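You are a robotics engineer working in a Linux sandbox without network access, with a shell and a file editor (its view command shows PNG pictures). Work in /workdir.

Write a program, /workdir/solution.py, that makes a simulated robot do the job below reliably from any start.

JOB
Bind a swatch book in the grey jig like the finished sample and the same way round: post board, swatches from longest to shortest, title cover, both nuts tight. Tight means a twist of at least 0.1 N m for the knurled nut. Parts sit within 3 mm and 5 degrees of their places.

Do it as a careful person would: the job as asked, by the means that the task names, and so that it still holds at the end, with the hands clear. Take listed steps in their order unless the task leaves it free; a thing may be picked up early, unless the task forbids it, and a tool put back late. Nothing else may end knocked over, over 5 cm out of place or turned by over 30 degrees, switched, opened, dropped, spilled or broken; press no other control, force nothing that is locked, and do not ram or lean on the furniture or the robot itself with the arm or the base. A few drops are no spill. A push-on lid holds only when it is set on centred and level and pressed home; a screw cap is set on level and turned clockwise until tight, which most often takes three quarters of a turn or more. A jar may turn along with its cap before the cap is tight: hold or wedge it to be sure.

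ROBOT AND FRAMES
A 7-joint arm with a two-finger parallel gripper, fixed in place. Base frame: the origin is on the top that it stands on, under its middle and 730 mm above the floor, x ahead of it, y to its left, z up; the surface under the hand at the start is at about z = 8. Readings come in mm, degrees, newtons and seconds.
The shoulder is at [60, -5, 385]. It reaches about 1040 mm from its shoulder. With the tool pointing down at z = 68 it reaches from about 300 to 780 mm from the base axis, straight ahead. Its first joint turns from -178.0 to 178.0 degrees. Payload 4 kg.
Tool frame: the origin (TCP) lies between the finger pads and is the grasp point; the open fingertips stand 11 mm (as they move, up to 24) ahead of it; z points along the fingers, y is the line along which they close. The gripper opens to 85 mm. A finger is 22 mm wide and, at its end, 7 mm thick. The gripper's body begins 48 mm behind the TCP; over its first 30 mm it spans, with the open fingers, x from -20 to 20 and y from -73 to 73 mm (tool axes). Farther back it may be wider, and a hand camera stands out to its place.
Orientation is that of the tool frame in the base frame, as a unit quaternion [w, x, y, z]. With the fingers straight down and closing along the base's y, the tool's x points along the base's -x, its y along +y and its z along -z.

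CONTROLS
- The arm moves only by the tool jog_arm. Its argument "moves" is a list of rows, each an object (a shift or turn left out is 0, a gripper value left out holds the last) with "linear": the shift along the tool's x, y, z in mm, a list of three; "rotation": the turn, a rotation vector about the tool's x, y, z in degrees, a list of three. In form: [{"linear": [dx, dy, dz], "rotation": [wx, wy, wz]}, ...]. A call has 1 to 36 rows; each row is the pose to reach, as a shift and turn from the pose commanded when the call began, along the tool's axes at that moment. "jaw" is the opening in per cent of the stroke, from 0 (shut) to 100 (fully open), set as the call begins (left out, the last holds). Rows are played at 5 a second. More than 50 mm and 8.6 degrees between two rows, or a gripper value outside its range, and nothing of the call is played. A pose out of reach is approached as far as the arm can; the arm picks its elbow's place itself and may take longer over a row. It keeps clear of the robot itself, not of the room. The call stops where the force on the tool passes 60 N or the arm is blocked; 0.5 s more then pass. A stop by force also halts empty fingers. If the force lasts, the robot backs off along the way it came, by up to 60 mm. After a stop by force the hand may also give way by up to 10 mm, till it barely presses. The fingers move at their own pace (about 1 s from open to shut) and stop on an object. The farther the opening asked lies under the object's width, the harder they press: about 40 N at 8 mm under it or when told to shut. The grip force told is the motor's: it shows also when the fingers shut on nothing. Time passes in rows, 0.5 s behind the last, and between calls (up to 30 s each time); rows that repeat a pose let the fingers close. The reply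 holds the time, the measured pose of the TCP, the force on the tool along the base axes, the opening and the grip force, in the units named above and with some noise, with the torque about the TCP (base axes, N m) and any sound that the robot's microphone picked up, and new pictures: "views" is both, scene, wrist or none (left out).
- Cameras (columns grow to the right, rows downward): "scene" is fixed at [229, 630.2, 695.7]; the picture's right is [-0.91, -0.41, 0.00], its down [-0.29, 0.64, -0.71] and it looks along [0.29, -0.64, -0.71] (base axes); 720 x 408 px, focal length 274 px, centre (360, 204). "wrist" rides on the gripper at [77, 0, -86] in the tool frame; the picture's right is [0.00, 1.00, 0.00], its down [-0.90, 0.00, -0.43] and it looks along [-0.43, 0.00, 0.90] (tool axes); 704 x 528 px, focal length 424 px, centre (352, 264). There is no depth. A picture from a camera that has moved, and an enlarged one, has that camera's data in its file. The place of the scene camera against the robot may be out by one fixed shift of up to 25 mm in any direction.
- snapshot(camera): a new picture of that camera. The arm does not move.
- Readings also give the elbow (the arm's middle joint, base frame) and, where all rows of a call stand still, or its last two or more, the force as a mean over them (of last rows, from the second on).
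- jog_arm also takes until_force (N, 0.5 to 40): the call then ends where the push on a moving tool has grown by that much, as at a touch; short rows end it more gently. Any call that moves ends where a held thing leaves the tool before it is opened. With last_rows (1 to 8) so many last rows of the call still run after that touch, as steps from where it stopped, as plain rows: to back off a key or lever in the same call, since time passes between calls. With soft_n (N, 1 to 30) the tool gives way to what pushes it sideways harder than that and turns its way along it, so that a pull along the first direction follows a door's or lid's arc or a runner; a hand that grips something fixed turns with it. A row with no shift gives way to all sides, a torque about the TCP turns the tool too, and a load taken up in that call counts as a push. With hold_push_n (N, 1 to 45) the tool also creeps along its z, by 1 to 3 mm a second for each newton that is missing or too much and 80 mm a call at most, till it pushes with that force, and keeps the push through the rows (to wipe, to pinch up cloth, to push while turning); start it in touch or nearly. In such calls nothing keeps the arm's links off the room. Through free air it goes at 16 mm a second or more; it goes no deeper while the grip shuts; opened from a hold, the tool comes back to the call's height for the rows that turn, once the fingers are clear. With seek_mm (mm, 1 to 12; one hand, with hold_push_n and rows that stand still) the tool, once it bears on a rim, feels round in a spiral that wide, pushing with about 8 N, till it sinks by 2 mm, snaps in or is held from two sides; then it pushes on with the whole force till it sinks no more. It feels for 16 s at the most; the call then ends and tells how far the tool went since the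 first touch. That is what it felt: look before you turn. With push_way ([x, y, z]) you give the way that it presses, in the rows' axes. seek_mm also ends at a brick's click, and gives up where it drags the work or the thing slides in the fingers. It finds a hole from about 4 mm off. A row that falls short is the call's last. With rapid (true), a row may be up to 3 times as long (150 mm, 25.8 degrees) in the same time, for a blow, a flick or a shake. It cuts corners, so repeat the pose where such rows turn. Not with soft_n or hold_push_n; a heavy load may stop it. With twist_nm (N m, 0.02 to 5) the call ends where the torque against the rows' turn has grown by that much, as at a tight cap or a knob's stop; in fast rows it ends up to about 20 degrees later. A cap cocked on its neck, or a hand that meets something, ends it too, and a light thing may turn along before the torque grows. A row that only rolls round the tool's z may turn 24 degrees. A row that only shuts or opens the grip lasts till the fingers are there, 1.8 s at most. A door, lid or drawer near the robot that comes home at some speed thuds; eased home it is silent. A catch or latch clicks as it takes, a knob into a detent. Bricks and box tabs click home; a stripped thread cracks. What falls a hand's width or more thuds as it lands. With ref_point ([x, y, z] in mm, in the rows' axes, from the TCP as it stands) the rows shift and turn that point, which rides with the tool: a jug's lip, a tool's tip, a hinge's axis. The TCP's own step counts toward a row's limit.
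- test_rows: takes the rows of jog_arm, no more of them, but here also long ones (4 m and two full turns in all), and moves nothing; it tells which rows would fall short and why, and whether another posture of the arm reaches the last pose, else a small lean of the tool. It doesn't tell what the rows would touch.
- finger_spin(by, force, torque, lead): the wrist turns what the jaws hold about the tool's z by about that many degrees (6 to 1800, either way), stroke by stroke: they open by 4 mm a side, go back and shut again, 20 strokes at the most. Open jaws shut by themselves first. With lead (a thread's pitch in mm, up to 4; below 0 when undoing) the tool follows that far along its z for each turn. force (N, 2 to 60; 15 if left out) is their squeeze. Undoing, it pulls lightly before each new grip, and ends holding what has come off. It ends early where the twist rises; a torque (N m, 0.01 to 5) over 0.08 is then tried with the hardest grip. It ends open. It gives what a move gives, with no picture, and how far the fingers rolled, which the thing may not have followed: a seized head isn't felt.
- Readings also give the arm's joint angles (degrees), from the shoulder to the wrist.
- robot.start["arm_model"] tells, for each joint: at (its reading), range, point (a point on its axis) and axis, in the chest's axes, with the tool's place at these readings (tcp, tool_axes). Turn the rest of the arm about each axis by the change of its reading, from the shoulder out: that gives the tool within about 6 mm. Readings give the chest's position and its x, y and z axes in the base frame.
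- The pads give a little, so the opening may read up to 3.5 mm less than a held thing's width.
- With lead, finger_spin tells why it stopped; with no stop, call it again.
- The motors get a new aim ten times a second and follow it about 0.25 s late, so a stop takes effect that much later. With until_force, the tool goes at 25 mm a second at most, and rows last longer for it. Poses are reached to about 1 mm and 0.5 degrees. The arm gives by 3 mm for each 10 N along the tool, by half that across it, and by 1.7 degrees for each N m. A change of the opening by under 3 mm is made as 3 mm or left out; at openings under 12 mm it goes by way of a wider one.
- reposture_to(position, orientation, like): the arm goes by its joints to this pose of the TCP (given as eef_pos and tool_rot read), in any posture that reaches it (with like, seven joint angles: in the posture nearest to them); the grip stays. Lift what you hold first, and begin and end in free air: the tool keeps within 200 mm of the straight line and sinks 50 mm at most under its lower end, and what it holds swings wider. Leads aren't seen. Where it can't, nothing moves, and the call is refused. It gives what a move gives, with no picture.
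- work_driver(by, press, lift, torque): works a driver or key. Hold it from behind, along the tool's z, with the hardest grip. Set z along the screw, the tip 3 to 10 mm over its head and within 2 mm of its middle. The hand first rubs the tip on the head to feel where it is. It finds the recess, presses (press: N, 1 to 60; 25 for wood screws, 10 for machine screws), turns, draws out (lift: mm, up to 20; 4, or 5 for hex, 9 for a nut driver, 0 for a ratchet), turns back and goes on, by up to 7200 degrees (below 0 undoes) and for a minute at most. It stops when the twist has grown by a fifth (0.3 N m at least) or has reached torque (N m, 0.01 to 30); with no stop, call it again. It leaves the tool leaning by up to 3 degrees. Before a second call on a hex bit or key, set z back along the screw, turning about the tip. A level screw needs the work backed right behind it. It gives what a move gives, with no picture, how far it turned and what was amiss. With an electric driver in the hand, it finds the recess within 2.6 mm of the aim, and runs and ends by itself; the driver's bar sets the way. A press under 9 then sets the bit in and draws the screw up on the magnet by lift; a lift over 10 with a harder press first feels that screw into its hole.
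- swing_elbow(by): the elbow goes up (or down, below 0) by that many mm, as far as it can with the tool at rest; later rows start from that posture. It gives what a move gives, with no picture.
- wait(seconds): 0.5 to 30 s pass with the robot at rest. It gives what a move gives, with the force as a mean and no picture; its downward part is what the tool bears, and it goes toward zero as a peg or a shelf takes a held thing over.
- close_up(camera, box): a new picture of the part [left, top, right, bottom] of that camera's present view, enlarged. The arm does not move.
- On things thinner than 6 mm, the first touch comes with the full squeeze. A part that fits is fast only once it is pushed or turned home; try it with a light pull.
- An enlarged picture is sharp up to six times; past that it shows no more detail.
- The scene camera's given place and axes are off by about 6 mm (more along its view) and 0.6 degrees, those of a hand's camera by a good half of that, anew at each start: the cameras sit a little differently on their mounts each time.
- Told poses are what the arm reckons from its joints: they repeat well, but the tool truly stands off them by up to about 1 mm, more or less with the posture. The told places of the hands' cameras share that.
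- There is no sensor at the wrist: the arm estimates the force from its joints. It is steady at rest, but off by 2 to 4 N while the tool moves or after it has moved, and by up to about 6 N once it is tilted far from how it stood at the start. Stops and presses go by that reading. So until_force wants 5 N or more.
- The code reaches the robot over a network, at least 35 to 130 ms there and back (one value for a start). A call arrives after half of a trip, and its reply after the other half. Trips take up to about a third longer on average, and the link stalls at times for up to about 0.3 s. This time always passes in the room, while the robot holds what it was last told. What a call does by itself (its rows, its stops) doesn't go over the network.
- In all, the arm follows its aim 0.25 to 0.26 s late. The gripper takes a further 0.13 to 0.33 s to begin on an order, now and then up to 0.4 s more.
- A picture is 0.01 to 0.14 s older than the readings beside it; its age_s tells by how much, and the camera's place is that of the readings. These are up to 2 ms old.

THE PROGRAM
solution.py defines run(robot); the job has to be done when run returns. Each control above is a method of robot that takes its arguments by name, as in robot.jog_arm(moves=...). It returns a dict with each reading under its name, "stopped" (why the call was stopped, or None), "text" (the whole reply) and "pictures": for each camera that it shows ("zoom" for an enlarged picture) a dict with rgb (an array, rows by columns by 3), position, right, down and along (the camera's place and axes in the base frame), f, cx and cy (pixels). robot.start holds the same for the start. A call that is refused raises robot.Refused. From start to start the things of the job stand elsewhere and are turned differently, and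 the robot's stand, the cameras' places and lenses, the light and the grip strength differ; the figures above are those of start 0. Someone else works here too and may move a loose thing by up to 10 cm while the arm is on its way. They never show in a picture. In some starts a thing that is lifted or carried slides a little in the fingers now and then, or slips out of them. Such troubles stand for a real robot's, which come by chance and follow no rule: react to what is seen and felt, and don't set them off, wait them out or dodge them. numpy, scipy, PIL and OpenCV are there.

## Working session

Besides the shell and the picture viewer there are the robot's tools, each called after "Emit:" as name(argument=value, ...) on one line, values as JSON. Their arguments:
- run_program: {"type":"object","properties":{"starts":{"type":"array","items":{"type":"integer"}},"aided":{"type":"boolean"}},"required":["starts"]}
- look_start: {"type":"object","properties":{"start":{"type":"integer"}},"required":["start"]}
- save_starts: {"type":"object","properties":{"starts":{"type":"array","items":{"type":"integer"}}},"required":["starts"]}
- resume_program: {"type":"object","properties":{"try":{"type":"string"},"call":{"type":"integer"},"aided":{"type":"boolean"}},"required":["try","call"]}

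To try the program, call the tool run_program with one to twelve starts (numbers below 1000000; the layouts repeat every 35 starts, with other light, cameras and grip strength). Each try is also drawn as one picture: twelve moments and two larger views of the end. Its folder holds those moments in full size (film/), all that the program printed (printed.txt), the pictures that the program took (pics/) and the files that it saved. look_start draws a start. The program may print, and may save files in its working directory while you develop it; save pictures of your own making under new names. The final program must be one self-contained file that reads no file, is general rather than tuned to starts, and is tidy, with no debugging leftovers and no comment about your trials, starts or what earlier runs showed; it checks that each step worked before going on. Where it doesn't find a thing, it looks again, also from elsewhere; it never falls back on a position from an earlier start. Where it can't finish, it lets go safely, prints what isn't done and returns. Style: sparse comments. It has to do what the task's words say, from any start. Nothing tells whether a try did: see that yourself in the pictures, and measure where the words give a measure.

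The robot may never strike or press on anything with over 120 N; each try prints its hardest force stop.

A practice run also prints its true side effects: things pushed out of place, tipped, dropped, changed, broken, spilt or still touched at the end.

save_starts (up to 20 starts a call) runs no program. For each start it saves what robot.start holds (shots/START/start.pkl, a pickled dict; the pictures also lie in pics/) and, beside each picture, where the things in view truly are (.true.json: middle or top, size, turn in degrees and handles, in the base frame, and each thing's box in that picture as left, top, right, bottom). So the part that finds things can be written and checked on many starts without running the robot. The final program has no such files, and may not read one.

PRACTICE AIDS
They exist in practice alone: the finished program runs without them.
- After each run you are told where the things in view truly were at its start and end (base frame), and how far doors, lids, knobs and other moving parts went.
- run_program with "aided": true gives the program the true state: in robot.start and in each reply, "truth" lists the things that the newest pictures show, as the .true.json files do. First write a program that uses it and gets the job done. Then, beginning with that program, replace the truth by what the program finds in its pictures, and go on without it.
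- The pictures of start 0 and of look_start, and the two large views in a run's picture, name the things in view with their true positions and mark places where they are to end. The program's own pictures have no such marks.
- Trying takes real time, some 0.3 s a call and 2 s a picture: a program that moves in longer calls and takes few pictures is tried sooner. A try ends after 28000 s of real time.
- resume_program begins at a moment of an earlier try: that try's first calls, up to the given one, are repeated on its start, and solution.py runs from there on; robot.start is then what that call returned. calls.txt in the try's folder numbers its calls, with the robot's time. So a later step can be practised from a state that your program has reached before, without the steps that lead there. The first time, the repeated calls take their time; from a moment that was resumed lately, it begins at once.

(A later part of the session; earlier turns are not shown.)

```bash
cd /workdir; cat src/a_head.py src/b_shapes.py src/c_view.py
```

```text
"""Binds the swatch book: post board into the jig, swatches, title cover, two nuts.

Lengths are in mm and angles in degrees. A flat part's frame lies on its underside, midway
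between its holes or posts, with x towards the bound end (the head). A nut's frame lies in its
middle, with z along its hole. A grip is the tool's pose in the frame of the thing held.
"""
from contextlib import suppress
from itertools import product

import cv2
import numpy as np
from numpy.linalg import inv, norm
from scipy.spatial.transform import Rotation

WIDTH = 54.0
HEAD = 47.0
PINS = np.array([[31.0, -15.0], [-31.0, -15.0]])
HOLE_R = 3.2
POST_R = 3.0
POST_TOP = 46.0
NUT_R = 9.68
NUT_H = 11.0
REST_TOP = 8.0
JIG_TOP = 8.0
SAMPLE_BASE = 25.0

# Length and thickness, in the order of binding.
PLATES = {
    "post board": (174.0, 3.0),
    "purple swatch": (164.0, 4.5),
    "blue swatch": (154.0, 4.5),
    "green swatch": (144.0, 4.5),
    "yellow swatch": (134.0, 4.5),
    "orange swatch": (124.0, 4.5),
    "pink swatch": (114.0, 4.5),
    "red swatch": (104.0, 4.5),
    "title cover": (94.0, 3.0),
}
BOARD, *SWATCHES, COVER = PLATES
LEVEL = dict(zip(PLATES, np.cumsum([0.0] + [t for _, t in PLATES.values()])))
MIDDLE = {name: HEAD - length / 2 for name, (length, _) in PLATES.items()}
BOOK_TOP = LEVEL[COVER] + PLATES[COVER][1]
# Hue, its spread, and the least saturation that is left in full sun.
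COLOURS = {
    "purple swatch": (-88, 25, 0.2),
    "blue swatch": (-143, 22, 0.25),
    "green swatch": (134, 28, 0.2),
    "yellow swatch": (65, 22, 0.0),
    "orange swatch": (45, 22, 0.12),
    "pink swatch": (-35, 30, 0.0),
    "red swatch": (-3, 15, 0.35),
}
UP = np.array([0.0, 0.0, 1.0])


class Trouble(Exception):
    """A step did not work."""


# ---------------------------------------------------------------- geometry

def turn(axis, degrees):
    return Rotation.from_euler(axis, degrees, degrees=True).as_matrix()


def frame(position=(0, 0, 0), rotation=None):
    T = np.eye(4)
    T[:3, 3] = position
    if rotation is not None:
        T[:3, :3] = rotation
    return T


def flat(x, y, z, yaw):
    return frame((x, y, z), turn("z", yaw))


def apply(T, points):
    return np.asarray(points, float) @ T[:3, :3].T + T[:3, 3]


def nudged(T, step):
    """T shifted and turned (radians) along its own axes."""
    return T @ frame(step[:3], Rotation.from_rotvec(step[3:]).as_matrix())


def offset(A, B):
    """The step that takes A to B."""
    D = inv(A) @ B
    return np.r_[D[:3, 3], Rotation.from_matrix(D[:3, :3]).as_rotvec()]


def apart(A, B):
    step = offset(A, B)
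    return norm(step[:3]), np.degrees(norm(step[3:]))


def yaw_of(T):
    return np.degrees(np.arctan2(T[1, 0], T[0, 0]))


def tilt_of(T):
    return np.degrees(np.arccos(min(1.0, abs(T[2, 2]))))


def levelled(T, z):
    return flat(*T[:2, 3], z, yaw_of(T))


def wrap(degrees):
    return (degrees + 180.0) % 360.0 - 180.0


def unit(v):
    v = np.asarray(v, float)
    return v / (norm(v, axis=-1, keepdims=True) + 1e-12)


def grid(*axes):
    return np.stack(np.meshgrid(*axes, indexing="ij"), -1).reshape(-1, len(axes)).astype(float)


def ring(radius, count):
    a = np.arange(count) * 2 * np.pi / count
    return radius * np.c_[np.cos(a), np.sin(a), np.zeros(count)]


def cheapest(options, surcharge):
    """The best of the (cost, thing) options, once the slow, never negative surcharge is added."""
    best = (np.inf, None)
    for cost, thing in sorted(options, key=lambda option: option[0]):
        if cost >= best[0]:
            break
        cost += surcharge(thing)
        best = (cost, thing) if cost < best[0] else best
    return best


def tip_ahead(opening):
    """How far the fingertips stand ahead of the TCP."""
    return np.sqrt(57.0 ** 2 - (opening / 2 - 6) ** 2) - 33.0


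def finger_boxes(opening):
    """Boxes in the tool frame that enclose the finger on the +y side."""
    y, z = opening / 2, tip_ahead(opening)
    return [((-11, y, z - 38), (11, y + 7.5, z)),
            ((-11, y + 5, z - 38), (11, y + 16, z - 12)),
            ((-18, y + 2, z - 62), (18, y + 25, z - 38)),
            ((-19, y - 3, z - 85), (19, y + 30, z - 55)),
            ((-14, y + 20, z - 95), (14, y + 45, z - 48)),
            ((-14, y + 20, z - 100), (14, 85, z - 62))]


def hand_points(opening):
    """Points on the lower side of the fingers, the gripper's body and the camera."""
    boxes = [(low, high, 4.0) for low, high in finger_boxes(opening)[:2]]
    boxes += [(low, high, 8.0) for low, high in finger_boxes(opening)[2:4]]
    boxes += [((-20, 0, -78), (20, opening / 2 + 30, -48), 8.0), ((-62, 0, -130), (45, 45, -80), 14.0),
              ((60, 0, -125), (105, 20, -82), 14.0)]
    points = np.vstack([grid(*[np.linspace(a, b, int((b - a) / step) + 2) for a, b in zip(low[:2], high[:2])],
                             np.linspace(high[2] - 3 * step, high[2], 3)) for low, high, step in boxes])
    return np.vstack([points, points * (1, -1, 1)])


def clearance(points, solids):
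    """The least distance from the points to the boxes, each given as (frame, low, high)."""
    least = 1e3
    for T, low, high in solids:
        local = apply(inv(T), points)
        gap = np.maximum(np.asarray(low) - local, local - high)
        least = min(least, (norm(np.maximum(gap, 0), axis=1) + np.minimum(gap.max(1), 0)).min())
    return least


def hidden(eye, points, solids):
    """Which points lie behind one of the boxes."""
    out = np.zeros(len(points), bool)
    for T, low, high in solids:
        back = inv(T)
        start = apply(back, points)
        way = apply(back, eye) - start
        way[abs(way) < 1e-9] = 1e-9
        a, b = (np.asarray(low) - start) / way, (np.asarray(high) - start) / way
        enter, leave = np.minimum(a, b).max(1), np.maximum(a, b).min(1)
        out |= (leave > enter) & (leave > 0) & (enter < 1)
    return out


# ---------------------------------------------------------------- shapes

class Shape:
    """A rigid thing's edges: sample points, each with its tangent and its two faces.

    A face is given as its normal times its extent away from the edge.
    """

    def __init__(self):
        self.rows = np.zeros((0, 12))
        self.tags = np.zeros(0, "U8")
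        self.rods = []
        self.boxes = []

    def add(self, tag, *columns):
        rows = np.hstack(np.broadcast_arrays(*[np.asarray(c, float) for c in columns]))
        self.rows = np.vstack([self.rows, rows])
        self.tags = np.r_[self.tags, [tag] * len(rows)]

    def line(self, tag, a, b, face, other, step=3.0, inset=2.5):
        a, b = np.array(a, float), np.array(b, float)
        length = norm(b - a)
        t = np.linspace(inset, length - inset, max(2, int(length / step))) / length
        self.add(tag, a + t[:, None] * (b - a), unit(b - a), face, other)

    def circle(self, tag, centre, radius, count, face, other):
        """Faces are given as (outward, upward) parts."""
        out = ring(1.0, count)
        self.add(tag, np.asarray(centre) + radius * out, np.cross(UP, out),
                 face[0] * out + face[1] * UP, other[0] * out + other[1] * UP)

    def slab(self, x0, x1, half, z0, z1, tag=None):
        sides = [("head", (x1, -half), (x1, half), (1, 0, 0), 2.0),
                 ("tail", (x0, -half), (x0, half), (-1, 0, 0), 2.0),
                 ("left", (x0, half), (x1, half), (0, 1, 0), 3.0),
                 ("right", (x0, -half), (x1, -half), (0, -1, 0), 3.0)]
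        for name, a, b, out, step in sides:
            for z, face in ((z1, 40 * UP), (z0, -40 * UP)):
                self.line(tag or name, (*a, z), (*b, z), face, (z1 - z0) * np.array(out), step)
        self.boxes.append(((x0 + 0.3, 0.3 - half, z0 + 0.3), (x1 - 0.3, half - 0.3, z1 - 0.3)))

    def posts(self, foot):
        for x, y in PINS:
            self.rods.append(((x, y), POST_R, foot + 2, POST_TOP - 2.5))
            self.circle("post", (x, y, POST_TOP - 1.8), POST_R, 24, (0.43, 0.25), (0.5, 0))
            self.circle("post", (x, y, POST_TOP), 2.0, 16, (0, 4), (0.43, 0.25))

    def solids(self, T):
        return [(T, low, high) for low, high in self.boxes]

    def rod_solids(self, T, margin=1.0):
        return [(T, (x - r - margin, y - r - margin, z0 - 2), (x + r + margin, y + r + margin, z1 + 3))
                for (x, y), r, z0, z1 in self.rods]

    def seen_from(self, eye, focal):
        """Points, tangents, weights and tags of the edges that show from eye."""
        points, tangents = self.rows[:, :3], self.rows[:, 3:6]
        ray = eye - points
        scale = focal / (ray ** 2).sum(1)
        widths = np.c_[(ray * self.rows[:, 6:9]).sum(1), (ray * self.rows[:, 9:]).sum(1)] * scale[:, None]
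        narrow, wide = widths.min(1), widths.max(1)
        # An edge is blurred by the next one where the face between them is a few pixels wide.
        weight = np.where(narrow <= 0, np.where(wide > 2.5, 1.0, 0.4) * (wide > 0), 0.5 * (narrow > 3.0))
        tags = self.tags
        behind = hidden(eye, points, self.rod_solids(np.eye(4)))
        weight[behind & (tags != "post") & (tags != "rim") & (tags != "hole")] = 0
        for centre, radius, z0, z1 in self.rods:
            way = eye[:2] - centre
            if norm(way) < 2 * radius:
                continue
            count = int(min(14, (z1 - z0) * norm(way) * focal / norm(eye - (*centre, z1)) ** 2 / 2))
            for side in (1, -1):
                angle = np.arctan2(way[1], way[0]) + side * np.arccos(radius / norm(way))
                foot = np.asarray(centre) + radius * np.array([np.cos(angle), np.sin(angle)])
                points = np.vstack([points, np.c_[np.tile(foot, (count, 1)), np.linspace(z0, z1, count)]])
                tangents = np.vstack([tangents, np.tile(UP, (count, 1))])
                weight = np.r_[weight, np.ones(count)]
                tags = np.r_[tags, np.full(count, "post")]
        keep = weight > 0
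        keep[keep] = ~hidden(eye, points[keep], self.solids(np.eye(4)))
        return points[keep], tangents[keep], weight[keep], tags[keep]


def plate_shape(name, side=1):
    """A swatch that lies face down (side -1) is taken as one with mirrored holes."""
    length, thickness = PLATES[name]
    shape = Shape()
    shape.slab(HEAD - length, HEAD, WIDTH / 2, 0, thickness)
    if name == BOARD:
        shape.posts(thickness)
    else:
        for x, y in PINS:
            shape.circle("hole", (x, side * y, thickness), HOLE_R, 16, (0, 10), (0, -1))
    return shape


def book_shape(top):
    """The book as far as it is stacked, up to and including the plate named."""
    shape = Shape()
    for name, (length, thickness) in PLATES.items():
        shape.slab(HEAD - length, HEAD, WIDTH / 2, LEVEL[name], LEVEL[name] + thickness,
                   None if name == top else "below")
        if name == top:
            shape.posts(LEVEL[name] + thickness)
            return shape


def nut_shape():
    shape = Shape()
    for side in (1, -1):
        shape.circle("rim", (0, 0, side * NUT_H / 2), NUT_R, 48, (0, 6 * side), (NUT_H, 0))
        shape.circle("hole", (0, 0, side * NUT_H / 2), HOLE_R, 32, (0, 6 * side), (0, 0))
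    shape.rods.append(((0, 0), NUT_R + 0.2, 1 - NUT_H / 2, NUT_H / 2 - 1))
    return shape


def posts_shape(top):
    shape = Shape()
    shape.posts(LEVEL[top] + PLATES[top][1])
    return shape


def jig_shape():
    """The jig's frame lies on the table under its middle."""
    shape = Shape()
    shape.slab(-98, 98, 39.3, 0, JIG_TOP, "plate")
    stops = [(flat(0, 0, 0, yaw), 87.2, 20.0) for yaw in (0, 180)]
    stops += [(flat(x, 0, 0, yaw), 27.3, 9.0) for x in (-75.8, 75.8) for yaw in (90, -90)]
    for T, inner, half in stops:
        section = np.array([(inner, JIG_TOP), (inner, 10.6), (inner + 3.2, 14.8),
                            (inner + 8.4, 14.8), (inner + 8.4, JIG_TOP)])
        sides = np.diff(section, axis=0)
        faces = np.c_[-sides[:, 1], np.zeros(4), sides[:, 0]]
        stop = Shape()
        for k in (1, 2, 3):
            x, z = section[k]
            stop.line("stop", (x, -half, z), (x, half, z), faces[k - 1], faces[k], 2.0, 1.0)
        for y in (-half, half):
            for k in (1, 2):
                a, b = section[k], section[k + 1]
                stop.line("stop", (a[0], y, a[1]), (b[0], y, b[1]), 18 * unit(faces[k]),
                          (0, 6 * np.sign(y), 0), 1.5, 1.0)
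        shape.add("stop", apply(T, stop.rows[:, :3]),
                  *[stop.rows[:, k:k + 3] @ T[:3, :3].T for k in (3, 6, 9)])
        corners = apply(T, [(inner + 3.5, 0.3 - half, JIG_TOP), (inner + 8.1, half - 0.3, 14.5)])
        shape.boxes.append((corners.min(0), corners.max(0)))
    return shape


SHAPES = {name: plate_shape(name) for name in PLATES}
BACKS = {name: plate_shape(name, -1 if name in SWATCHES else 1) for name in PLATES}
BOOKS = {name: book_shape(name) for name in PLATES}
POSTS = {name: posts_shape(name) for name in PLATES}
NUT = nut_shape()
JIG = jig_shape()
BOARD_IN_JIG = frame((-MIDDLE[BOARD], 0, JIG_TOP))
TABLE = (np.eye(4), (-2e3, -2e3, -100), (2e3, 2e3, 0))


def nut_solid(T):
    return T, (-10, -10, -NUT_H / 2), (10, 10, NUT_H / 2)


def sample_solids(T):
    """The sample's frame is that of its post board."""
    return [(T, (-143, -45, -SAMPLE_BASE), (63, 45, 1)),
            (T, (-130, -30, 0), (50, 30, 22)),
            (T, (-92, -30, 0), (50, 30, BOOK_TOP + 1)),
            (T, (-44, -28, 0), (44, -2, BOOK_TOP + NUT_H + 2))]


# ---------------------------------------------------------------- pictures and edge fitting

def camera_frame(picture):
    u, _, vt = np.linalg.svd(np.column_stack([picture[k] for k in ("right", "down", "along")]))
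    return frame(picture["position"], u @ vt)


class Camera:
    """Where the hand's camera sits: as told in the tool frame, and the correction to that."""

    def __init__(self, told):
        self.told = told
        self.correction = np.eye(4)
        self.calibrated = False


class View:
    def __init__(self, picture, opening, camera):
        self.camera = camera
        self.opening = opening
        self.told = camera_frame(picture)
        self.focal = float(picture["f"])
        self.centre = np.array([picture["cx"], picture["cy"]]) - 0.5
        self.rgb = np.asarray(picture["rgb"], np.float32)[..., :3]
        r, g, b = np.moveaxis(self.rgb, 2, 0)
        self.signal = np.dstack([(r + g + b) / 3, r - g, (r + g) / 2 - b])
        smooth = cv2.blur(self.signal, (1, 3))
        self.noise = max(0.8, float(np.median(norm(np.diff(smooth[::3], axis=1), axis=2))))
        self.mask_fingers()
        self.colours = self.measure_colours()

    @property
    def pose(self):
        return self.told @ self.camera.correction

    @property
    def tool(self):
        return self.told @ inv(self.camera.told)

    @property
    def eye(self):
        return self.pose[:3, 3]

    def project(self, points):
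        local = apply(inv(self.pose), points)
        depth = np.maximum(local[..., 2:], 1e-3)
        return local[..., :2] / depth * self.focal + self.centre

    def silhouette(self, solids, margin=0.0):
        covered = np.zeros(self.rgb.shape[:2], np.uint8)
        for T, low, high in solids:
            corners = apply(T, grid(*zip(np.array(low) - margin, np.array(high) + margin)))
            if apply(inv(self.pose), corners)[:, 2].min() > 1:
                hull = cv2.convexHull(np.clip(self.project(corners), -3e4, 3e4).astype(np.int32))
                cv2.fillConvexPoly(covered, hull, 1)
        return covered

    def clear_of(self, solids):
        return ((self.room > 1) & (self.silhouette(solids) == 0)).astype(np.float32)

    def mask_fingers(self):
        fingers = [(self.tool @ flat(0, 0, 0, yaw), *box) for box in finger_boxes(self.opening) for yaw in (0, 180)]
        blocked = self.silhouette(fingers, 1.0 if self.camera.calibrated else 5.0)
        blocked[:2] = blocked[-2:] = blocked[:, :2] = blocked[:, -2:] = 1
        self.room = cv2.distanceTransform(1 - blocked, cv2.DIST_L2, 3)

    def sample(self, image, pixels, smooth=cv2.INTER_LINEAR):
        pixels = np.clip(pixels, -100, 5000).astype(np.float32)
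        shape = pixels.shape[:-1]
        if pixels.size == 0:
            return np.zeros(shape + image.shape[2:], np.float32)
        if pixels.ndim != 3:
            pixels = pixels.reshape(1, -1, 2)
        return cv2.remap(image, pixels, None, smooth).reshape(shape + image.shape[2:])

    def shows(self, points, solids=(), margin=1.0):
        return (self.sample(self.room, self.project(points)) > margin) & ~hidden(self.eye, points, solids)

    def measure_colours(self):
        """Hue, saturation and brightness, measured against the table's grey."""
        pixels = self.rgb[::4, ::4][self.room[::4, ::4] > 0]
        high, mean = pixels.max(1), pixels.mean(1) + 1
        grey = (high - pixels.min(1) < 0.25 * mean) & (high < 250)
        white, level = np.ones(3), 200.0
        if grey.sum() > 50:
            grey &= mean >= np.median(mean[grey])
            white, level = np.median(pixels[grey] / mean[grey, None], 0), np.median(mean[grey])
        # Burnt-out pixels have to stay white.
        c = np.minimum(cv2.GaussianBlur(self.rgb, (0, 0), 0.7) / white, 255 / white.max()).astype(np.float32)
        high = c.max(2) + 1e-3
        hue = np.degrees(np.arctan2(0.866 * (c[..., 1] - c[..., 2]), c[..., 0] - c[..., 1:].mean(2)))
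        return hue, (high - c.min(2)) / high, high / np.float32(level)


def ramp(x, low, high):
    return np.clip((x - low) / (high - low), 0, 1).astype(np.float32)


def likeness(colours, name):
    """How well each pixel's colour suits the thing named, from 0 to 1."""
    hue, saturation, value = colours
    if name in (BOARD, COVER):
        return ramp(value, 0.95, 0.7) * ramp(saturation, 0.45, 0.3)
    if name == "jig":
        return ramp(saturation, 0.2, 0.1) * ramp(value, 0.35, 0.5)
    if name in ("brass", "wood"):
        least = 0.3 if name == "brass" else 0.15
        return ramp(abs(wrap(hue - 42)), 30, 18) * ramp(saturation, least, least + 0.12)
    centre, spread, least = COLOURS[name]
    match = ramp(abs(wrap(hue - centre)), spread + 12, spread - 5)
    if name == "orange swatch":
        # Orange turns yellow only as it burns out.
        match *= ramp(hue + 60 * saturation, 92, 83)
    if least:
        return match * ramp(saturation, 0.6 * least, 1.2 * least)
    if name == "pink swatch":
        match *= ramp(saturation, 0.5, 0.35)
    pale = ramp(saturation, 0.12, 0.06)
    return np.maximum(match * (1 - pale), 0.8 * pale * ramp(value, 0.8, 0.95))


class Edges:
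    """The picture's edges near where a shape at T would have its own."""

    def __init__(self, view, shape, T, reach, solids=()):
        local, tangents, weight, tags = shape.seen_from(apply(inv(T), view.eye), view.focal)
        points = apply(T, local)
        keep = view.shows(points, solids, 2.5)
        local, points, self.weight, self.tags = local[keep], points[keep], weight[keep], tags[keep]
        self.view, self.local = view, local
        self.pixels = view.project(points)
        along = unit(view.project(points + 0.1 * tangents[keep] @ T[:3, :3].T) - self.pixels)
        self.normals = along[:, ::-1] * (-1, 1)
        steps = np.arange(-reach - 1.5, reach + 1.51, 0.5)
        line = self.pixels[:, None] + steps[:, None] * self.normals[:, None]
        profile = sum(view.sample(view.signal, line + k * along[:, None], cv2.INTER_CUBIC)
                      for k in (-1, 0, 1)) / 3
        slope = norm(profile[:, 2:] - profile[:, :-2], axis=2)
        a, b, c = slope[:, :-2], slope[:, 1:-1], slope[:, 2:]
        peak = (b >= a) & (b > c) & (view.sample(view.room, line[:, 2:-2]) > 1.5)
        shift = steps[2:-2] + 0.25 * np.clip((a - c) / np.minimum(a - 2 * b + c, -1e-6), -1, 1)
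        strength = peak * b ** 2 / (b ** 2 + (3.5 * view.noise) ** 2)
        strength *= (b / (b.max(1, initial=0, keepdims=True) + 1e-6)) ** 0.5
        best = np.argsort(-strength, axis=1)[:, :4]
        self.shift = np.take_along_axis(shift, best, 1)
        self.strength = np.take_along_axis(strength, best, 1)

    def misses(self, T):
        moved = self.view.project(apply(T, self.local)) - self.pixels
        return self.shift - (moved * self.normals).sum(1)[:, None]

    def equations(self, T, spread):
        """Weights, wanted pixel shifts, and their slopes for steps of the thing and of the camera."""
        misses = self.misses(T)
        pull = self.strength * np.exp(-0.5 * (misses / spread) ** 2)
        total = pull.sum(1)
        wanted = (pull * misses).sum(1) / (total + 1e-9)
        relative = inv(self.view.pose) @ T
        seen = apply(relative, self.local)
        depth = seen[:, 2:]
        slope = np.c_[self.normals, -(self.normals * seen[:, :2]).sum(1, keepdims=True) / depth]
        slope *= self.view.focal / depth
        own = slope @ relative[:3, :3]
        weight = self.weight * total / (total + 0.15) / (0.5 + spread ** 2)
        return (weight, wanted, np.c_[own, np.cross(self.local, own)],
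                -np.c_[slope, np.cross(seen, slope)])

    def support(self, T, within):
        return (self.strength * (abs(self.misses(T)) < within)).max(1, initial=0)


def firmness(shift, angle):
    """Prior weights from the standard deviations of shifts (mm) and turns (degrees)."""
    return 1 / np.r_[np.broadcast_to(shift, 3), np.radians(np.broadcast_to(angle, 3))] ** 2


def spreads(first):
    return np.geomspace(first, 0.6, max(2, int(np.ceil(np.log(first / 0.6) / np.log(1.6))) + 1))


class Fit:
    """The pose at which a shape's edges best agree with the views, starting from guess."""

    def __init__(self, shape, guess, views, prior, error=3.0, solids=(), anchor=None):
        anchor = guess if anchor is None else anchor
        T = guess
        scales = [v.focal / max(norm(v.eye - T[:3, 3]), 50) for v in views]
        for spread in spreads(max(0.8, error * max(scales))):
            own = [max(0.6, spread * s / max(scales)) for s in scales]
            edges = [Edges(v, shape, T, 2 * s + 0.5, solids) for v, s in zip(views, own)]
            for _ in range(4):
                matrix, vector = np.diag(prior), prior * offset(T, anchor)
                for e, s in zip(edges, own):
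                    weight, wanted, slopes, _ = e.equations(T, s)
                    matrix += slopes.T @ (slopes * weight[:, None])
                    vector += slopes.T @ (weight * wanted)
                T = nudged(T, np.linalg.solve(matrix, vector))
        self.pose = T
        self.hits = np.concatenate([e.support(T, max(0.9, 0.3 * s)) for e, s in zip(edges, scales)])
        self.tags = np.concatenate([e.tags for e in edges])
        self.weight = np.concatenate([e.weight for e in edges])

    def count(self, *tags):
        return int(np.isin(self.tags, tags).sum()) if tags else len(self.tags)

    def score(self, *tags):
        """The share of the edges named (or of all) that the pictures bear out."""
        weight = self.weight * (np.isin(self.tags, tags) if tags else 1)
        return float((weight * self.hits).sum() / (weight.sum() + 2))


def calibrate(camera, sightings, solids):
    """Adjusts the camera's correction so that the sightings (name, view, pose) of resting plates agree.

    Returns the share of their edges that then fit.
    """
    views = list(dict.fromkeys(view for _, view, _ in sightings))
    poses = {name: flat(*T[:2, 3], REST_TOP, yaw_of(T)) for name, _, T in sightings}
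    names, anchors, told = list(poses), dict(poses), [v.told for v in views]
    prior = np.concatenate([firmness((4, 4, 5), 0.5)] + [firmness((30, 30, 0.25), (0.3, 0.15, 20))] * len(names)
                           + [firmness(0.15, 0.03)] * len(views))
    edges = [Edges(view, SHAPES[name], T, 1.5, solids) for name, view, T in sightings]
    for spread in [*spreads(25.0), 0.6]:
        if spread < 1:
            edges = [Edges(view, SHAPES[name], poses[name], 2 * spread + 0.5, solids) for name, view, _ in sightings]
        for _ in range(3):
            back = [offset(camera.correction, np.eye(4))] + [offset(poses[n], anchors[n]) for n in names]
            back += [offset(v.told, T) for v, T in zip(views, told)]
            matrix, vector = np.diag(prior), prior * np.concatenate(back)
            for (name, view, _), e in zip(sightings, edges):
                weight, wanted, own, eye = e.equations(poses[name], spread)
                slopes = np.c_[eye, own, eye]
                blocks = (0, 1 + names.index(name), 1 + len(names) + views.index(view))
                index = np.concatenate([np.arange(6 * k, 6 * k + 6) for k in blocks])
                matrix[np.ix_(index, index)] += slopes.T @ (slopes * weight[:, None])
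                vector[index] += slopes.T @ (weight * wanted)
            steps = np.linalg.solve(matrix, vector).reshape(-1, 6)
            camera.correction = nudged(camera.correction, steps[0])
            for name, step in zip(names, steps[1:]):
                poses[name] = nudged(poses[name], step)
            for view, step in zip(views, steps[1 + len(names):]):
                view.told = nudged(view.told, step)
    agreement = np.concatenate([e.support(poses[s[0]], 0.9) for s, e in zip(sightings, edges)]).mean()
    for view, T in zip(views, told):
        view.told = T
    return float(agreement)
```

```bash
cd /workdir; cat src/d_find.py src/e_arm.py
```

```text
# ---------------------------------------------------------------- finding things

FAIR = 0.45
GOOD = 0.7


class Plan:
    """A view laid out flat in square cells at the level z, to try a pattern at every place."""

    def __init__(self, view, centre, radius, z, cell, border, solids=()):
        self.view, self.cell, self.z = view, cell, z
        self.border = int(border / cell) + 2
        coarse = grid(*[c + np.linspace(-radius, radius, 41) for c in centre[:2]], [z])
        coarse = coarse[view.shows(coarse) & (norm(coarse - view.eye, axis=1) < 3 * (view.eye[2] - z))]
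        coarse = coarse if len(coarse) else np.array([centre])
        margin = self.border * cell + radius / 20
        axes = [np.arange(low - margin, high + margin + cell, cell)
                for low, high in zip(coarse.min(0)[:2], coarse.max(0)[:2])]
        self.places = grid(*axes, [0]).reshape(len(axes[0]), len(axes[1]), 3)
        self.blur = max(0.3, 0.35 * cell * view.focal / norm(view.eye - (*centre[:2], z)) - 0.2)
        self.shown = self.lay(view.clear_of(solids), z) > 0.99

    def lay(self, image, z):
        return self.view.sample(cv2.GaussianBlur(image, (0, 0), self.blur), self.view.project(self.places + z * UP))

    def layer(self, image, z=None, unseen=0.45):
        return np.where(self.shown, self.lay(image, self.z if z is None else z), np.float32(unseen))

    def edge_layers(self):
        """Evidence of an edge for each of twelve directions of its normal."""
        signal = self.lay(self.view.signal, self.z)
        dx, dy = (cv2.Sobel(signal, cv2.CV_32F, *order, scale=0.25) for order in ((0, 1), (1, 0)))
        xx, yy, xy = (dx * dx).sum(2), (dy * dy).sum(2), (dx * dy).sum(2)
        power = xx + yy + 1e-3
        strength = power / (power + max(9.0, 3 * self.view.noise) ** 2)
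        strength *= (power / cv2.dilate(power, np.ones((3, 3)))) ** 0.15
        sound = cv2.erode(self.shown.astype(np.uint8), np.ones((3, 3))) > 0
        layers = []
        for angle in np.radians(np.arange(12) * 15.0):
            c, s = float(np.cos(angle)), float(np.sin(angle))
            share = (c * c * xx + s * s * yy + 2 * c * s * xy) / power
            layers.append(np.where(sound, strength * share ** 6, np.float32(0.4)))
        return layers

    def at(self, layer, point=(0, 0)):
        i, j = (self.border + int(round(p / self.cell)) for p in point[:2])
        rows, columns = np.array(layer.shape[:2]) - 2 * self.border
        return layer[i:i + rows, j:j + columns]

    def mean(self, layer, points):
        return sum(self.at(layer, p) for p in points) / np.float32(len(points))

    def best(self, score_at, yaws, count, least, spacing=12.0):
        """The best places as (x, y, yaw, score)."""
        top = chosen = None
        for yaw in yaws:
            score = score_at(yaw)
            if top is None:
                top, chosen = score, np.full(score.shape, float(yaw))
            else:
                chosen[score > top] = yaw
                top = np.maximum(top, score)
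        places, found = self.at(self.places)[..., :2], []
        while len(found) < count and top.max() > least:
            index = np.unravel_index(top.argmax(), top.shape)
            found.append((*places[index], chosen[index], float(top[index])))
            top[norm(places - places[index], axis=2) < spacing] = 0
        return found


def outlines(view, name, size, centre, radius, z, solids, slack=0):
    """Places where the view shows a rectangle of that size in the named thing's colour."""
    half = np.array(size) / 2
    plan = Plan(view, centre, radius, z, 2.0, norm(half), solids)
    edges = [cv2.dilate(layer, np.ones((1 + 2 * slack,) * 2)) for layer in plan.edge_layers()]
    colour = plan.layer(cv2.blur(likeness(view.colours, name), (3, 3)))
    sides = [(grid([s * half[0]], np.linspace(-0.85, 0.85, 7) * half[1], [0]), 0) for s in (1, -1)]
    sides += [(grid(np.linspace(-0.92, 0.92, 11) * half[0], [s * half[1]], [0]), 90) for s in (1, -1)]
    inside = grid(np.linspace(-0.85, 0.85, 6) * half[0], np.linspace(-0.75, 0.75, 3) * half[1], [0])

    def score_at(yaw):
        R = turn("z", yaw).T
        score = plan.mean(colour, inside @ R) ** 2
        for points, normal in sides:
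            score *= 0.1 + plan.mean(edges[int(round((yaw + normal) / 15)) % 12], points @ R)
        return score

    return plan.best(score_at, np.arange(0, 180, 3), 4, 0.012)


def share(views, name, points, solids=()):
    """How well the colour at these points suits the thing named."""
    values = [v.sample(likeness(v.colours, name), v.project(points))[v.shows(points, solids)] for v in views]
    return float(np.concatenate(values).sum() / (sum(map(len, values)) + 1))


# How far a fitted pose may stray, as firmness of its shifts and turns.
LYING = firmness((20, 20, 1.5), (0.5, 0.3, 10))
ASKEW = firmness((20, 20, 6.0), (8, 5, 10))
GRIPPED = firmness((3, 0.3, 0.8), (0.2, 1.0, 0.3))
SLID = firmness((20, 2, 6), (4, 15, 4))


class PlateFit(Fit):
    def __init__(self, name, guess, views, prior, error, solids=(), face_down=False):
        super().__init__((BACKS if face_down else SHAPES)[name], guess, views, prior, error, solids)
        length, thickness = PLATES[name]
        self.face_down = face_down
        self.quality = 0.0
        # From close by, both ends may lie outside the picture.
        near = norm(views[0].eye - self.pose[:3, 3]) < 150
        if min(self.count("left", "right"), self.count("hole", "post")) >= 10 and (near or self.count("head", "tail") >= 10):
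            sides = [self.score(tag) if self.count(tag) > 8 else 0.45 for tag in ("head", "tail", "left", "right")]
            unlettered = [-24, -21, -9, 24] if name == COVER else [-22, -8, 0, 8, 22]
            face = grid(np.linspace(HEAD - length + 5, HEAD - 5, 12), unlettered, [thickness])
            colour = share(views, name, apply(self.pose, face), solids)
            self.quality = np.prod(np.array(sides) + 0.05) ** 0.25 * np.sqrt((self.score("hole", "post") + 0.05) * colour)
        if self.quality > 0.3: note("plate", name, "BACK" * int(face_down), show(self.pose), round(self.quality, 2), [round(self.score(t), 2) for t in ("head", "tail", "left", "right", "hole", "post")], round(colour, 2))  #D


def refit_plate(name, guess, view, firm, loose, solids=(), face_down=False):
    """Fits a plate near guess, and lets it stray farther only where that fits clearly better."""
    best = PlateFit(name, guess, [view], firm, 1.5, solids, face_down)
    for error in (2.0, 5.0, 9.0):
        if best.quality < 0.8:
            fit = PlateFit(name, guess, [view], loose, error, solids, face_down)
            best = fit if fit.quality > max(best.quality + 0.06, 0.55) else best
    return best


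def untitled(view, T):
    """Whether the cover at T is seen to be blank where its title should be."""
    points = apply(T, grid(range(-35, 36), range(-2, 22), [PLATES[COVER][1]]))
    light = view.sample(view.signal[..., 0], view.project(points[view.shows(points)]))
    say("title", len(light), len(light) and np.percentile(light, (20, 90)))  #D
    return len(light) > 500 and np.percentile(light, 90) + 20 < 1.45 * (np.percentile(light, 20) + 20)


def find_plate(name, views, centre, radius, solids, askew=False, z=REST_TOP, roll=0.0, either_way=False):
    """The best fit of a plate, sought in the first view and fitted to all, or None."""
    length, thickness = PLATES[name]
    middle = frame((-MIDDLE[name], 0, 0))
    about = inv(middle) @ flat(0, 0, 0, 180) @ middle
    # A plate's shape fits onto a longer one's face far better than the other way round.
    rivals = {other: 0.85 if PLATES[other][0] > length else 1 for other in SWATCHES if abs(PLATES[other][0] - length) == 10}
    prior = ASKEW if askew else LYING
    best = None
    size = (length, WIDTH * np.cos(np.radians(roll)))
    found = outlines(views[0], name, size, centre, radius, z + thickness, solids, 2 * askew)
    for guess in [frame((x, y, z), turn("z", yaw) @ turn("x", a)) for x, y, yaw, _ in found for a in {roll, -roll}]:
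        T = Fit(SHAPES[name], guess @ middle, views, prior, 5.0 if askew else 2.5, solids).pose
        for face_down, guess in product((False, True)[:1 + either_way], (T, T @ about)):
            fit = PlateFit(name, guess, views, prior, 2.0, solids, face_down)
            if fit.quality > (best.quality if best else FAIR) + 0.1 * face_down and all(
                    PlateFit(other, fit.pose, views, prior, 2.0, solids, face_down).quality < most * fit.quality
                    for other, most in rivals.items()):
                best = fit
        if best and best.quality > GOOD:
            break
    return best


class JigFit(Fit):
    def __init__(self, guess, views, solids, error):
        super().__init__(JIG, levelled(guess, 0), views, firmness((20, 20, 0.7), (0.15, 0.1, 10)), error, solids)
        self.quality = np.sqrt(self.score("plate") * self.score("stop")) * (self.count("stop") > 30)


def refit_jig(guess, views, solids):
    """The jig's edges lie close together, so a fit may settle a few mm off: it is begun from several places."""
    shifts = [(x, 0, 0) for x in (0, -3, 3, -6, 6, -9, 9)] + [(0, y, 0) for y in (-4, 4, -8, 8)]
    return max((JigFit(guess @ frame(shift), views, solids, 1.5) for shift in shifts), key=lambda fit: fit.quality)


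def find_jig(views, centre, radius, solids):
    best, pose = 0.42, None
    for view in views:
        for x, y, yaw, _ in outlines(view, "jig", (196, 79), centre, radius, JIG_TOP, solids):
            fit = refit_jig(JigFit(flat(x, y, 0, yaw), views, solids, 3.0).pose, views, solids)
            note("jig", show(fit.pose), round(_, 3), round(fit.score("plate"), 2), round(fit.score("stop"), 2))  #D
            if fit.quality > best and fit.count("stop") > 100 and abs(fit.pose[2, 3]) < 2.5:
                best, pose = fit.quality, fit.pose
            if best > 0.6:
                return pose
    return pose


def find_sample(views, centre, radius):
    """Finds the sample by the row of coloured swatch ends behind its cover."""
    view = views[0]
    plan = Plan(view, centre, radius, SAMPLE_BASE + 20, 2.5, 125)
    stripes = []
    for name in (*SWATCHES, COVER):
        length, thickness = PLATES[name]
        along = [-40, -15, 15, 40] if name == COVER else [HEAD - length + 3, HEAD - length + 7]
        layer = plan.layer(likeness(view.colours, name), SAMPLE_BASE + LEVEL[name] + thickness, 0.3)
        stripes.append((layer, grid(along, [-21, 0, 21], [0])))

    def score_at(yaw):
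        R = turn("z", yaw).T
        return np.prod([0.15 + plan.mean(layer, points @ R) for layer, points in stripes], 0) ** (1 / len(stripes))

    for x, y, yaw, _ in plan.best(score_at, np.arange(0, 360, 6), 1, 0.55):
        fit = Fit(BOOKS[COVER], flat(x, y, SAMPLE_BASE, yaw), views, firmness((8, 8, 1), (0.2, 0.2, 6)), 4.0)
        note("sample", show(fit.pose), round(_, 2), round(fit.score(), 2))  #D
        return fit.pose
    return None


def find_ledge(views, centre, beyond):
    """Boxes for the longest raised straight edge that lies outside the points given, as of a sill."""
    rays, eyes = [], []
    for view in views:
        lines = cv2.createLineSegmentDetector().detect(np.clip(view.signal[..., 0], 0, 255).astype(np.uint8))[0]
        for ends in [] if lines is None else lines.reshape(-1, 2, 2):
            ray = np.c_[(ends - view.centre) / view.focal, (1, 1)] @ view.pose[:3, :3].T
            if norm(ends[0] - ends[1]) > 60 and ray[:, 2].max() < -0.3 and view.sample(view.room, ends.mean(0)) > 2:
                rays.append(ray / ray[:, 2:])
                eyes.append(view.eye)
    rays, eyes = np.reshape(rays, (-1, 2, 3)), np.reshape(eyes, (-1, 1, 3))
    best, solids = 600.0, []
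    for z in np.arange(12.0, 120.0, 2.0):
        ends = (eyes + rays * (z - eyes[..., 2:]) - centre)[..., :2]
        lengths = norm(ends[:, 1] - ends[:, 0], axis=1)
        for a, b in ends[lengths > 150]:
            normal = unit(b - a)[::-1] * (1, -1)
            normal *= np.sign(normal @ a)
            weights = lengths * np.clip(1 - (abs((ends - a) @ normal).max(1) / 3) ** 2, 0, 1)
            if (weights.sum() > best and normal @ a < 450 and np.ptp(eyes[weights > 0], axis=0).max() > 50
                    and ((beyond - centre)[:, :2] @ normal).max() < normal @ a):
                T = flat(*(centre[:2] + a), 0, np.degrees(np.arctan2(normal[1], normal[0])))
                best = weights.sum()
                solids = [(T, (-1, -2e3, z - 2), (500, 2e3, z + 40)), (T, (90, -2e3, 0), (500, 2e3, 900))]
    return solids


UPRIGHT = firmness((6, 6, 0.6), 0.1)
ON_SIDE = firmness((0.6, 6, 6), (12, 0.1, 0.1))
PROPPED = firmness((0.8, 6, 6), (12, 8, 0.1))
LEANING = firmness(6, (15, 15, 0.1))


def axis_yaw(nut):
    return np.degrees(np.arctan2(nut[1, 2], nut[0, 2]))


def knurling(view, T):
    """How clearly the side of a nut at T shows ridges along its axis, from 0 to 1."""
    eye = apply(inv(T), view.eye)
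    arc = ring(NUT_R, 90)
    arc = arc[(int(np.degrees(np.arctan2(eye[1], eye[0])) / 4) + np.arange(-13, 14)) % 90]
    light = view.sample(view.signal[..., 0], view.project(apply(T, arc[:, None] + grid([0], [0], range(-3, 4)))))
    across, along = (abs(np.diff(light, axis=k)).mean() for k in (0, 1))
    return float(ramp(across / (along + 1), 0.7, 1.8))


def facing(view, T):
    """How squarely the upper face of a nut at T looks at the camera, from -1 to 1."""
    return unit(apply(inv(T), view.eye))[2]


def plain(view, T):
    """Whether the upper face of a nut at T would be of one colour, as lettering is not."""
    face = np.vstack([ring(radius, 24) for radius in (5.3, 6.6, 7.9)]) + NUT_H / 2 * UP
    colours = view.sample(view.signal, view.project(apply(T, face)))
    usual = np.median(colours, 0)
    return np.percentile(norm(colours - usual, axis=1), 75) < 0.19 * (usual[0] + 20)


class NutFit(Fit):
    def __init__(self, guess, views, prior, error, solids=()):
        super().__init__(NUT, guess, views, prior, error, solids)
        square, signs = facing(views[0], self.pose), [0.0]
        if abs(square) > 0.25 and self.count("hole") >= 10:
            face = apply(self.pose, ring(6.5, 16) + np.sign(square) * NUT_H / 2 * UP)
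            signs.append(np.sqrt(self.score("hole")) * (0.85 + 0.15 * share(views, "brass", face, solids)))
        if abs(square) < 0.55 and self.count("post") >= 10:
            brass = ramp(share(views, "brass", apply(self.pose, ring(7.0, 24)), solids), 0.0, 0.5)
            signs.append(np.sqrt(self.score("post")) * brass * (0.4 + 0.6 * knurling(views[0], self.pose)))
        self.quality = np.sqrt(self.score("rim")) * max(signs) * (self.count("rim") >= 16)
        if self.quality > 0.4: note("nut", show(self.pose), round(self.quality, 2), round(self.score("rim"), 2), np.round(signs, 2))  #D


def refit_nut(guess, view, firm, loose, solids=()):
    best = NutFit(guess, [view], firm, 1.5, solids)
    for error in (1.5, 3.0, 5.0):
        if best.quality < 0.85:
            fit = NutFit(guess, [view], loose, error, solids)
            best = fit if fit.quality > max(best.quality + 0.06, FAIR) and apart(guess, fit.pose)[0] < 15 else best
    return best


def refit_loose_nut(guess, view, solids=()):
    if tilt_of(guess) < 70:
        return refit_nut(guess, view, UPRIGHT, LEANING, solids)
    # A fit may lock onto a ridge, and the nut may have rolled or be propped up.
    best = max((NutFit(guess @ frame((0, y, 0)), [view], ON_SIDE, 1.5, solids) for y in (0, -2, 2, -4, 4, -7, 7)),
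               key=lambda fit: fit.quality)
    if best.quality < 0.8:
        lying = frame(guess[:3, 3] + UP, turn("z", axis_yaw(guess)))
        propped = max((NutFit(lying @ frame((0, y, 0), turn("y", tilt)), [view], PROPPED, 1.5, solids)
                       for y, tilt in grid([0, -3, 3], [60, 75, 105, 120])), key=lambda fit: fit.quality)
        best = propped if propped.quality > max(best.quality + 0.1, GOOD) else best
    return best


def find_nuts(view, centre, radius, solids, level=0.0, leaning=False):
    """Fits of the nuts that lie face up at that level."""
    plan = Plan(view, centre, radius, level + NUT_H, 1.0, 16, solids)
    edges = [cv2.dilate(layer, np.ones((1 + 2 * leaning,) * 2)) for layer in plan.edge_layers()]
    light = plan.layer(view.colours[2], unseen=0.0)
    brass = plan.layer(cv2.dilate(likeness(view.colours, "brass"), np.ones((3, 3))), unseen=0.0)

    def round_edge(size):
        return sum(plan.at(edges[k % 12], p) for k, p in enumerate(ring(size, 24))) / 24

    def score_at(_):
        face = plan.mean(light, ring(6.5, 12))
        darker = ramp((face - plan.mean(light, ring(1.2, 4))) / (face + 0.02), 0.0, 0.3)
        tint = np.maximum(plan.mean(brass, ring(6.5, 12)), 0.7 * ramp(face, 0.85, 1.0))
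        return round_edge(NUT_R) * round_edge(HOLE_R + 0.3) ** 0.5 * darker ** 0.5 * tint

    found = []
    for x, y, _, _ in plan.best(score_at, [0], 6, 0.2):
        leans = [turn("z", yaw) @ turn("y", 25) for yaw in range(0, 360, 60)] if leaning else [np.eye(3)]
        fits = [NutFit(frame((x, y, level + NUT_H), R) @ frame(-NUT_H / 2 * UP), [view],
                       LEANING if leaning else UPRIGHT, 1.5, solids) for R in leans]
        found.append(max(fits, key=lambda fit: fit.quality))
    return [fit for fit in found if (fit.quality > 0.65 and plain(view, fit.pose) if leaning else fit.quality > 0.55)]


def find_tipped_nuts(view, centre, radius, solids, level=0.0):
    """Fits of the nuts that lie on their side at that level."""
    plan = Plan(view, centre, radius, level + NUT_R, 1.5, 20, solids)
    brass = likeness(view.colours, "brass")
    light = view.signal[..., 0]
    ridged = ramp(cv2.blur(abs(light - cv2.GaussianBlur(light, (0, 0), 1.5)), (5, 5)), 2.0, 7.0)
    brass, ridged = plan.layer(brass, unseen=0.0), plan.layer(ridged, unseen=0.0)
    inside = np.vstack([ring(2.0, 4), ring(5.0, 10)])

    def score_at(_):
        return plan.mean(brass, inside) * plan.mean(ridged, inside) * (1 - 0.8 * plan.mean(brass, ring(17, 16)))

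    found = []
    for x, y, _, _ in plan.best(score_at, [0], 5, 0.2, 16.0):
        fits = [NutFit(frame((x, y, level + NUT_R), turn("z", yaw) @ turn("y", 90)), [view], ON_SIDE, 2.5, solids)
                for yaw in range(0, 180, 15)]
        found.append(refit_loose_nut(max(fits, key=lambda fit: fit.quality).pose, view, solids))
    return [fit for fit in found if fit.quality > GOOD]


# ---------------------------------------------------------------- the arm

STROKE = 85.2
PITCH = 1.0
WRIST = 309.5
ELBOW_UP = np.array([0.0, 25.0, 0.0, 90.0, 0.0, 60.0, 0.0])


def down(yaw, pitch=0.0):
    """Fingers down and leaning out by pitch, with the camera on the side that yaw points to."""
    return turn("z", yaw) @ turn("y", -pitch) @ np.diag([1.0, -1.0, -1.0])


def heading(T):
    """The yaw of a tool pose, as down() takes it."""
    return np.degrees(np.arctan2(T[0, 1], -T[1, 1]))


def lean_of(T):
    """The pitch of a tool pose, as down() takes it."""
    way = turn("z", -heading(T)) @ T[:3, 2]
    return np.degrees(np.arctan2(way[0], -way[2]))


def upright(T):
    return frame(T[:3, 3], down(heading(T)))


def raised(T, by):
    return frame(by * UP) @ T


def backed(T, by):
    return T @ frame(-by * UP)


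def between(A, B, t):
    return nudged(A, t * offset(A, B))


def steps(A, B, step, swing=7.0):
    shift, angle = apart(A, B)
    count = int(max(1, np.ceil(shift / step), np.ceil(angle / swing)))
    return [between(A, B, (k + 1) / count) for k in range(count)]


class Arm:
    def __init__(self, robot):
        self.robot = robot
        self.read(robot.start)
        self.aim = self.pose
        self.shoulder = np.array(robot.start["chest position"]) + robot.start["arm_model"]["point"][1]
        self.mounts = [inv(self.pose) @ camera_frame(robot.start["pictures"]["wrist"])]
        self.camera = Camera(self.mounts[0])
        self.ledge = []
        self.cramped = False

    def read(self, reply):
        w, x, y, z = reply["tool_rot"]
        self.pose = frame(reply["eef_pos"], Rotation.from_quat([x, y, z, w]).as_matrix())
        self.reply = reply
        self.opening = float(reply["width"])
        self.force = np.array(reply.get("mean force") or reply["force"], float)
        self.joints = np.array(reply["joint angles"], float)

    def bearing(self, point):
        return np.degrees(np.arctan2(point[1] - self.shoulder[1], point[0] - self.shoulder[0]))

    def roll_of(self, T):
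        return wrap(heading(T) - self.bearing(T[:3, 3]))

    def strain(self, *poses):
        """Zero where the arm is at ease, and over one where it may fall short or touch the wall."""
        worst = 0.0
        for T in poses:
            wrist, roll = backed(T, WRIST)[:3, 3] - self.shoulder, self.roll_of(T)
            outward = wrist[:2] @ unit(T[:2, 3] - self.shoulder[:2])
            worst = max(worst, (275 - outward) / 22, (norm(wrist) - 685) / 32, (abs(roll) - 110) / 40)
            for wall, _, _ in self.ledge[:1]:
                # The elbow swings against the hand's roll.
                elbow = 0.6 * wrist + np.clip(1.3 * roll, -80, 80) * unit(np.cross(wrist, UP))
                edge = wall[:3, 0] @ (wall[:3, 3] - self.shoulder)
                worst = max(worst, (max(wall[:3, 0] @ wrist, wall[:3, 0] @ elbow + 65) - edge + 10) / 30)
        return worst

    def play(self, poses, **options):
        rows = [offset(self.aim, T) for T in poses]
        self.read(self.robot.jog_arm(
            moves=[{"linear": r[:3].tolist(), "rotation": np.degrees(r[3:]).tolist()} for r in rows], **options))
        if not self.reply["stopped"]:
            self.aim = poses[-1]
            return True
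        # The aim stays on the rows' line, however far the arm gives.
        line = [between(A, B, t) for A, B in zip([self.aim] + poses, poses) for t in np.linspace(0, 1, 9)]
        self.aim = min(line, key=lambda T: norm(offset(T, self.pose) * (1, 1, 1, 50, 50, 50)))
        if apart(self.aim, self.pose)[0] > 3:
            self.aim = self.pose
        return False

    def rows_to(self, goals, step, swing=7.0):
        poses, roll = [self.aim], self.roll_of(self.aim)
        if abs(roll) > 150:
            roll = self.joints[6] + wrap(roll - self.joints[6])
        for goal in goals:
            start, wanted = poses[-1], self.roll_of(goal)
            # A long roll has to go the way that the last joint allows.
            for t in (1 / 3, 2 / 3) if abs(wanted - roll) > 120 and abs(wanted) < 160 else ():
                leg = frame((1 - t) * start[:3, 3] + t * goal[:3, 3], turn("z", t * (wanted - roll)) @ start[:3, :3])
                poses += steps(poses[-1], leg, step, swing)
            poses += steps(poses[-1], goal, step, swing)
            roll = wanted
        return poses[1:]

    def move(self, *goals, step=40.0, swing=7.0, hold=0, opening=None, free=True, **options):
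        """Goes through the goals on straight lines, and checks that it got there."""
        poses = self.rows_to(goals, step, swing)
        poses += poses[-1:] * hold
        jaw = {} if opening is None else {"jaw": float(np.clip(100 * opening / STROKE, 0, 100))}
        while poses:
            count = next((k for k, T in enumerate(poses) if k == 36 or apart(self.aim, T)[1] > 150), len(poses))
            now, poses = poses[:count], poses[count:]
            if not self.play(now, **jaw, **({} if poses else options)):
                raise Trouble(f"the arm stopped: {self.reply['stopped']}")
            shift, angle = apart(self.aim, self.pose)
            if shift > 8 or angle > 4:
                self.aim, self.cramped = self.pose, True
                raise Trouble("the arm fell short")
        if free and (shift > 2.0 or angle > 1.2):
            self.aim = self.pose

    def feel(self, goal, force=6.0, step=2.0, **options):
        """Goes slowly towards goal; tells whether it touched something on the way."""
        poses = steps(self.aim, goal, max(step, apart(self.aim, goal)[0] / 35))
        return not self.play(poses, until_force=force, **options)

    def trimmed(self, T):
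        """T, shifted so as to make up for how far the hand now stands beside its aim."""
        return frame((self.aim - self.pose)[:3, 3] * (1, 1, 0)) @ T

    def holds(self):
        return self.reply["gripper_force"] > 4 and self.opening > 2.5

    def rise(self, height):
        if self.aim[2, 3] < height - 1:
            self.move(raised(self.aim, height - self.aim[2, 3]), step=30)

    def spin(self, by, torque):
        self.read(self.robot.finger_spin(by=by, force=15, torque=torque, lead=PITCH if by > 0 else -PITCH))
        self.aim = self.pose

    def grip(self, opening):
        rows = int(abs(opening - self.opening) / 14) + 3
        self.move(self.aim, hold=rows, opening=opening, free=False)

    def look(self, *goals, **options):
        self.move(*(goals or [self.aim]), hold=3, views="wrist", **options)
        picture = self.reply["pictures"]["wrist"]
        if not self.camera.calibrated:
            self.mounts.append(inv(self.pose) @ camera_frame(picture))
            self.camera.told = nudged(self.mounts[0], np.median([offset(self.mounts[0], T) for T in self.mounts], 0))
        return View(picture, self.opening, self.camera)

    def reposture(self, T):
        x, y, z, w = Rotation.from_matrix(T[:3, :3]).as_quat().tolist()
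        like = ELBOW_UP + (self.bearing(T[:3, 3]), 0, 0, 0, 0, 0, self.roll_of(T))
        self.read(self.robot.reposture_to(position=T[:3, 3].tolist(), orientation=[w, x, y, z], like=like.tolist()))
        self.aim = T if apart(T, self.pose)[0] < 2 else self.pose
        self.cramped = False
```

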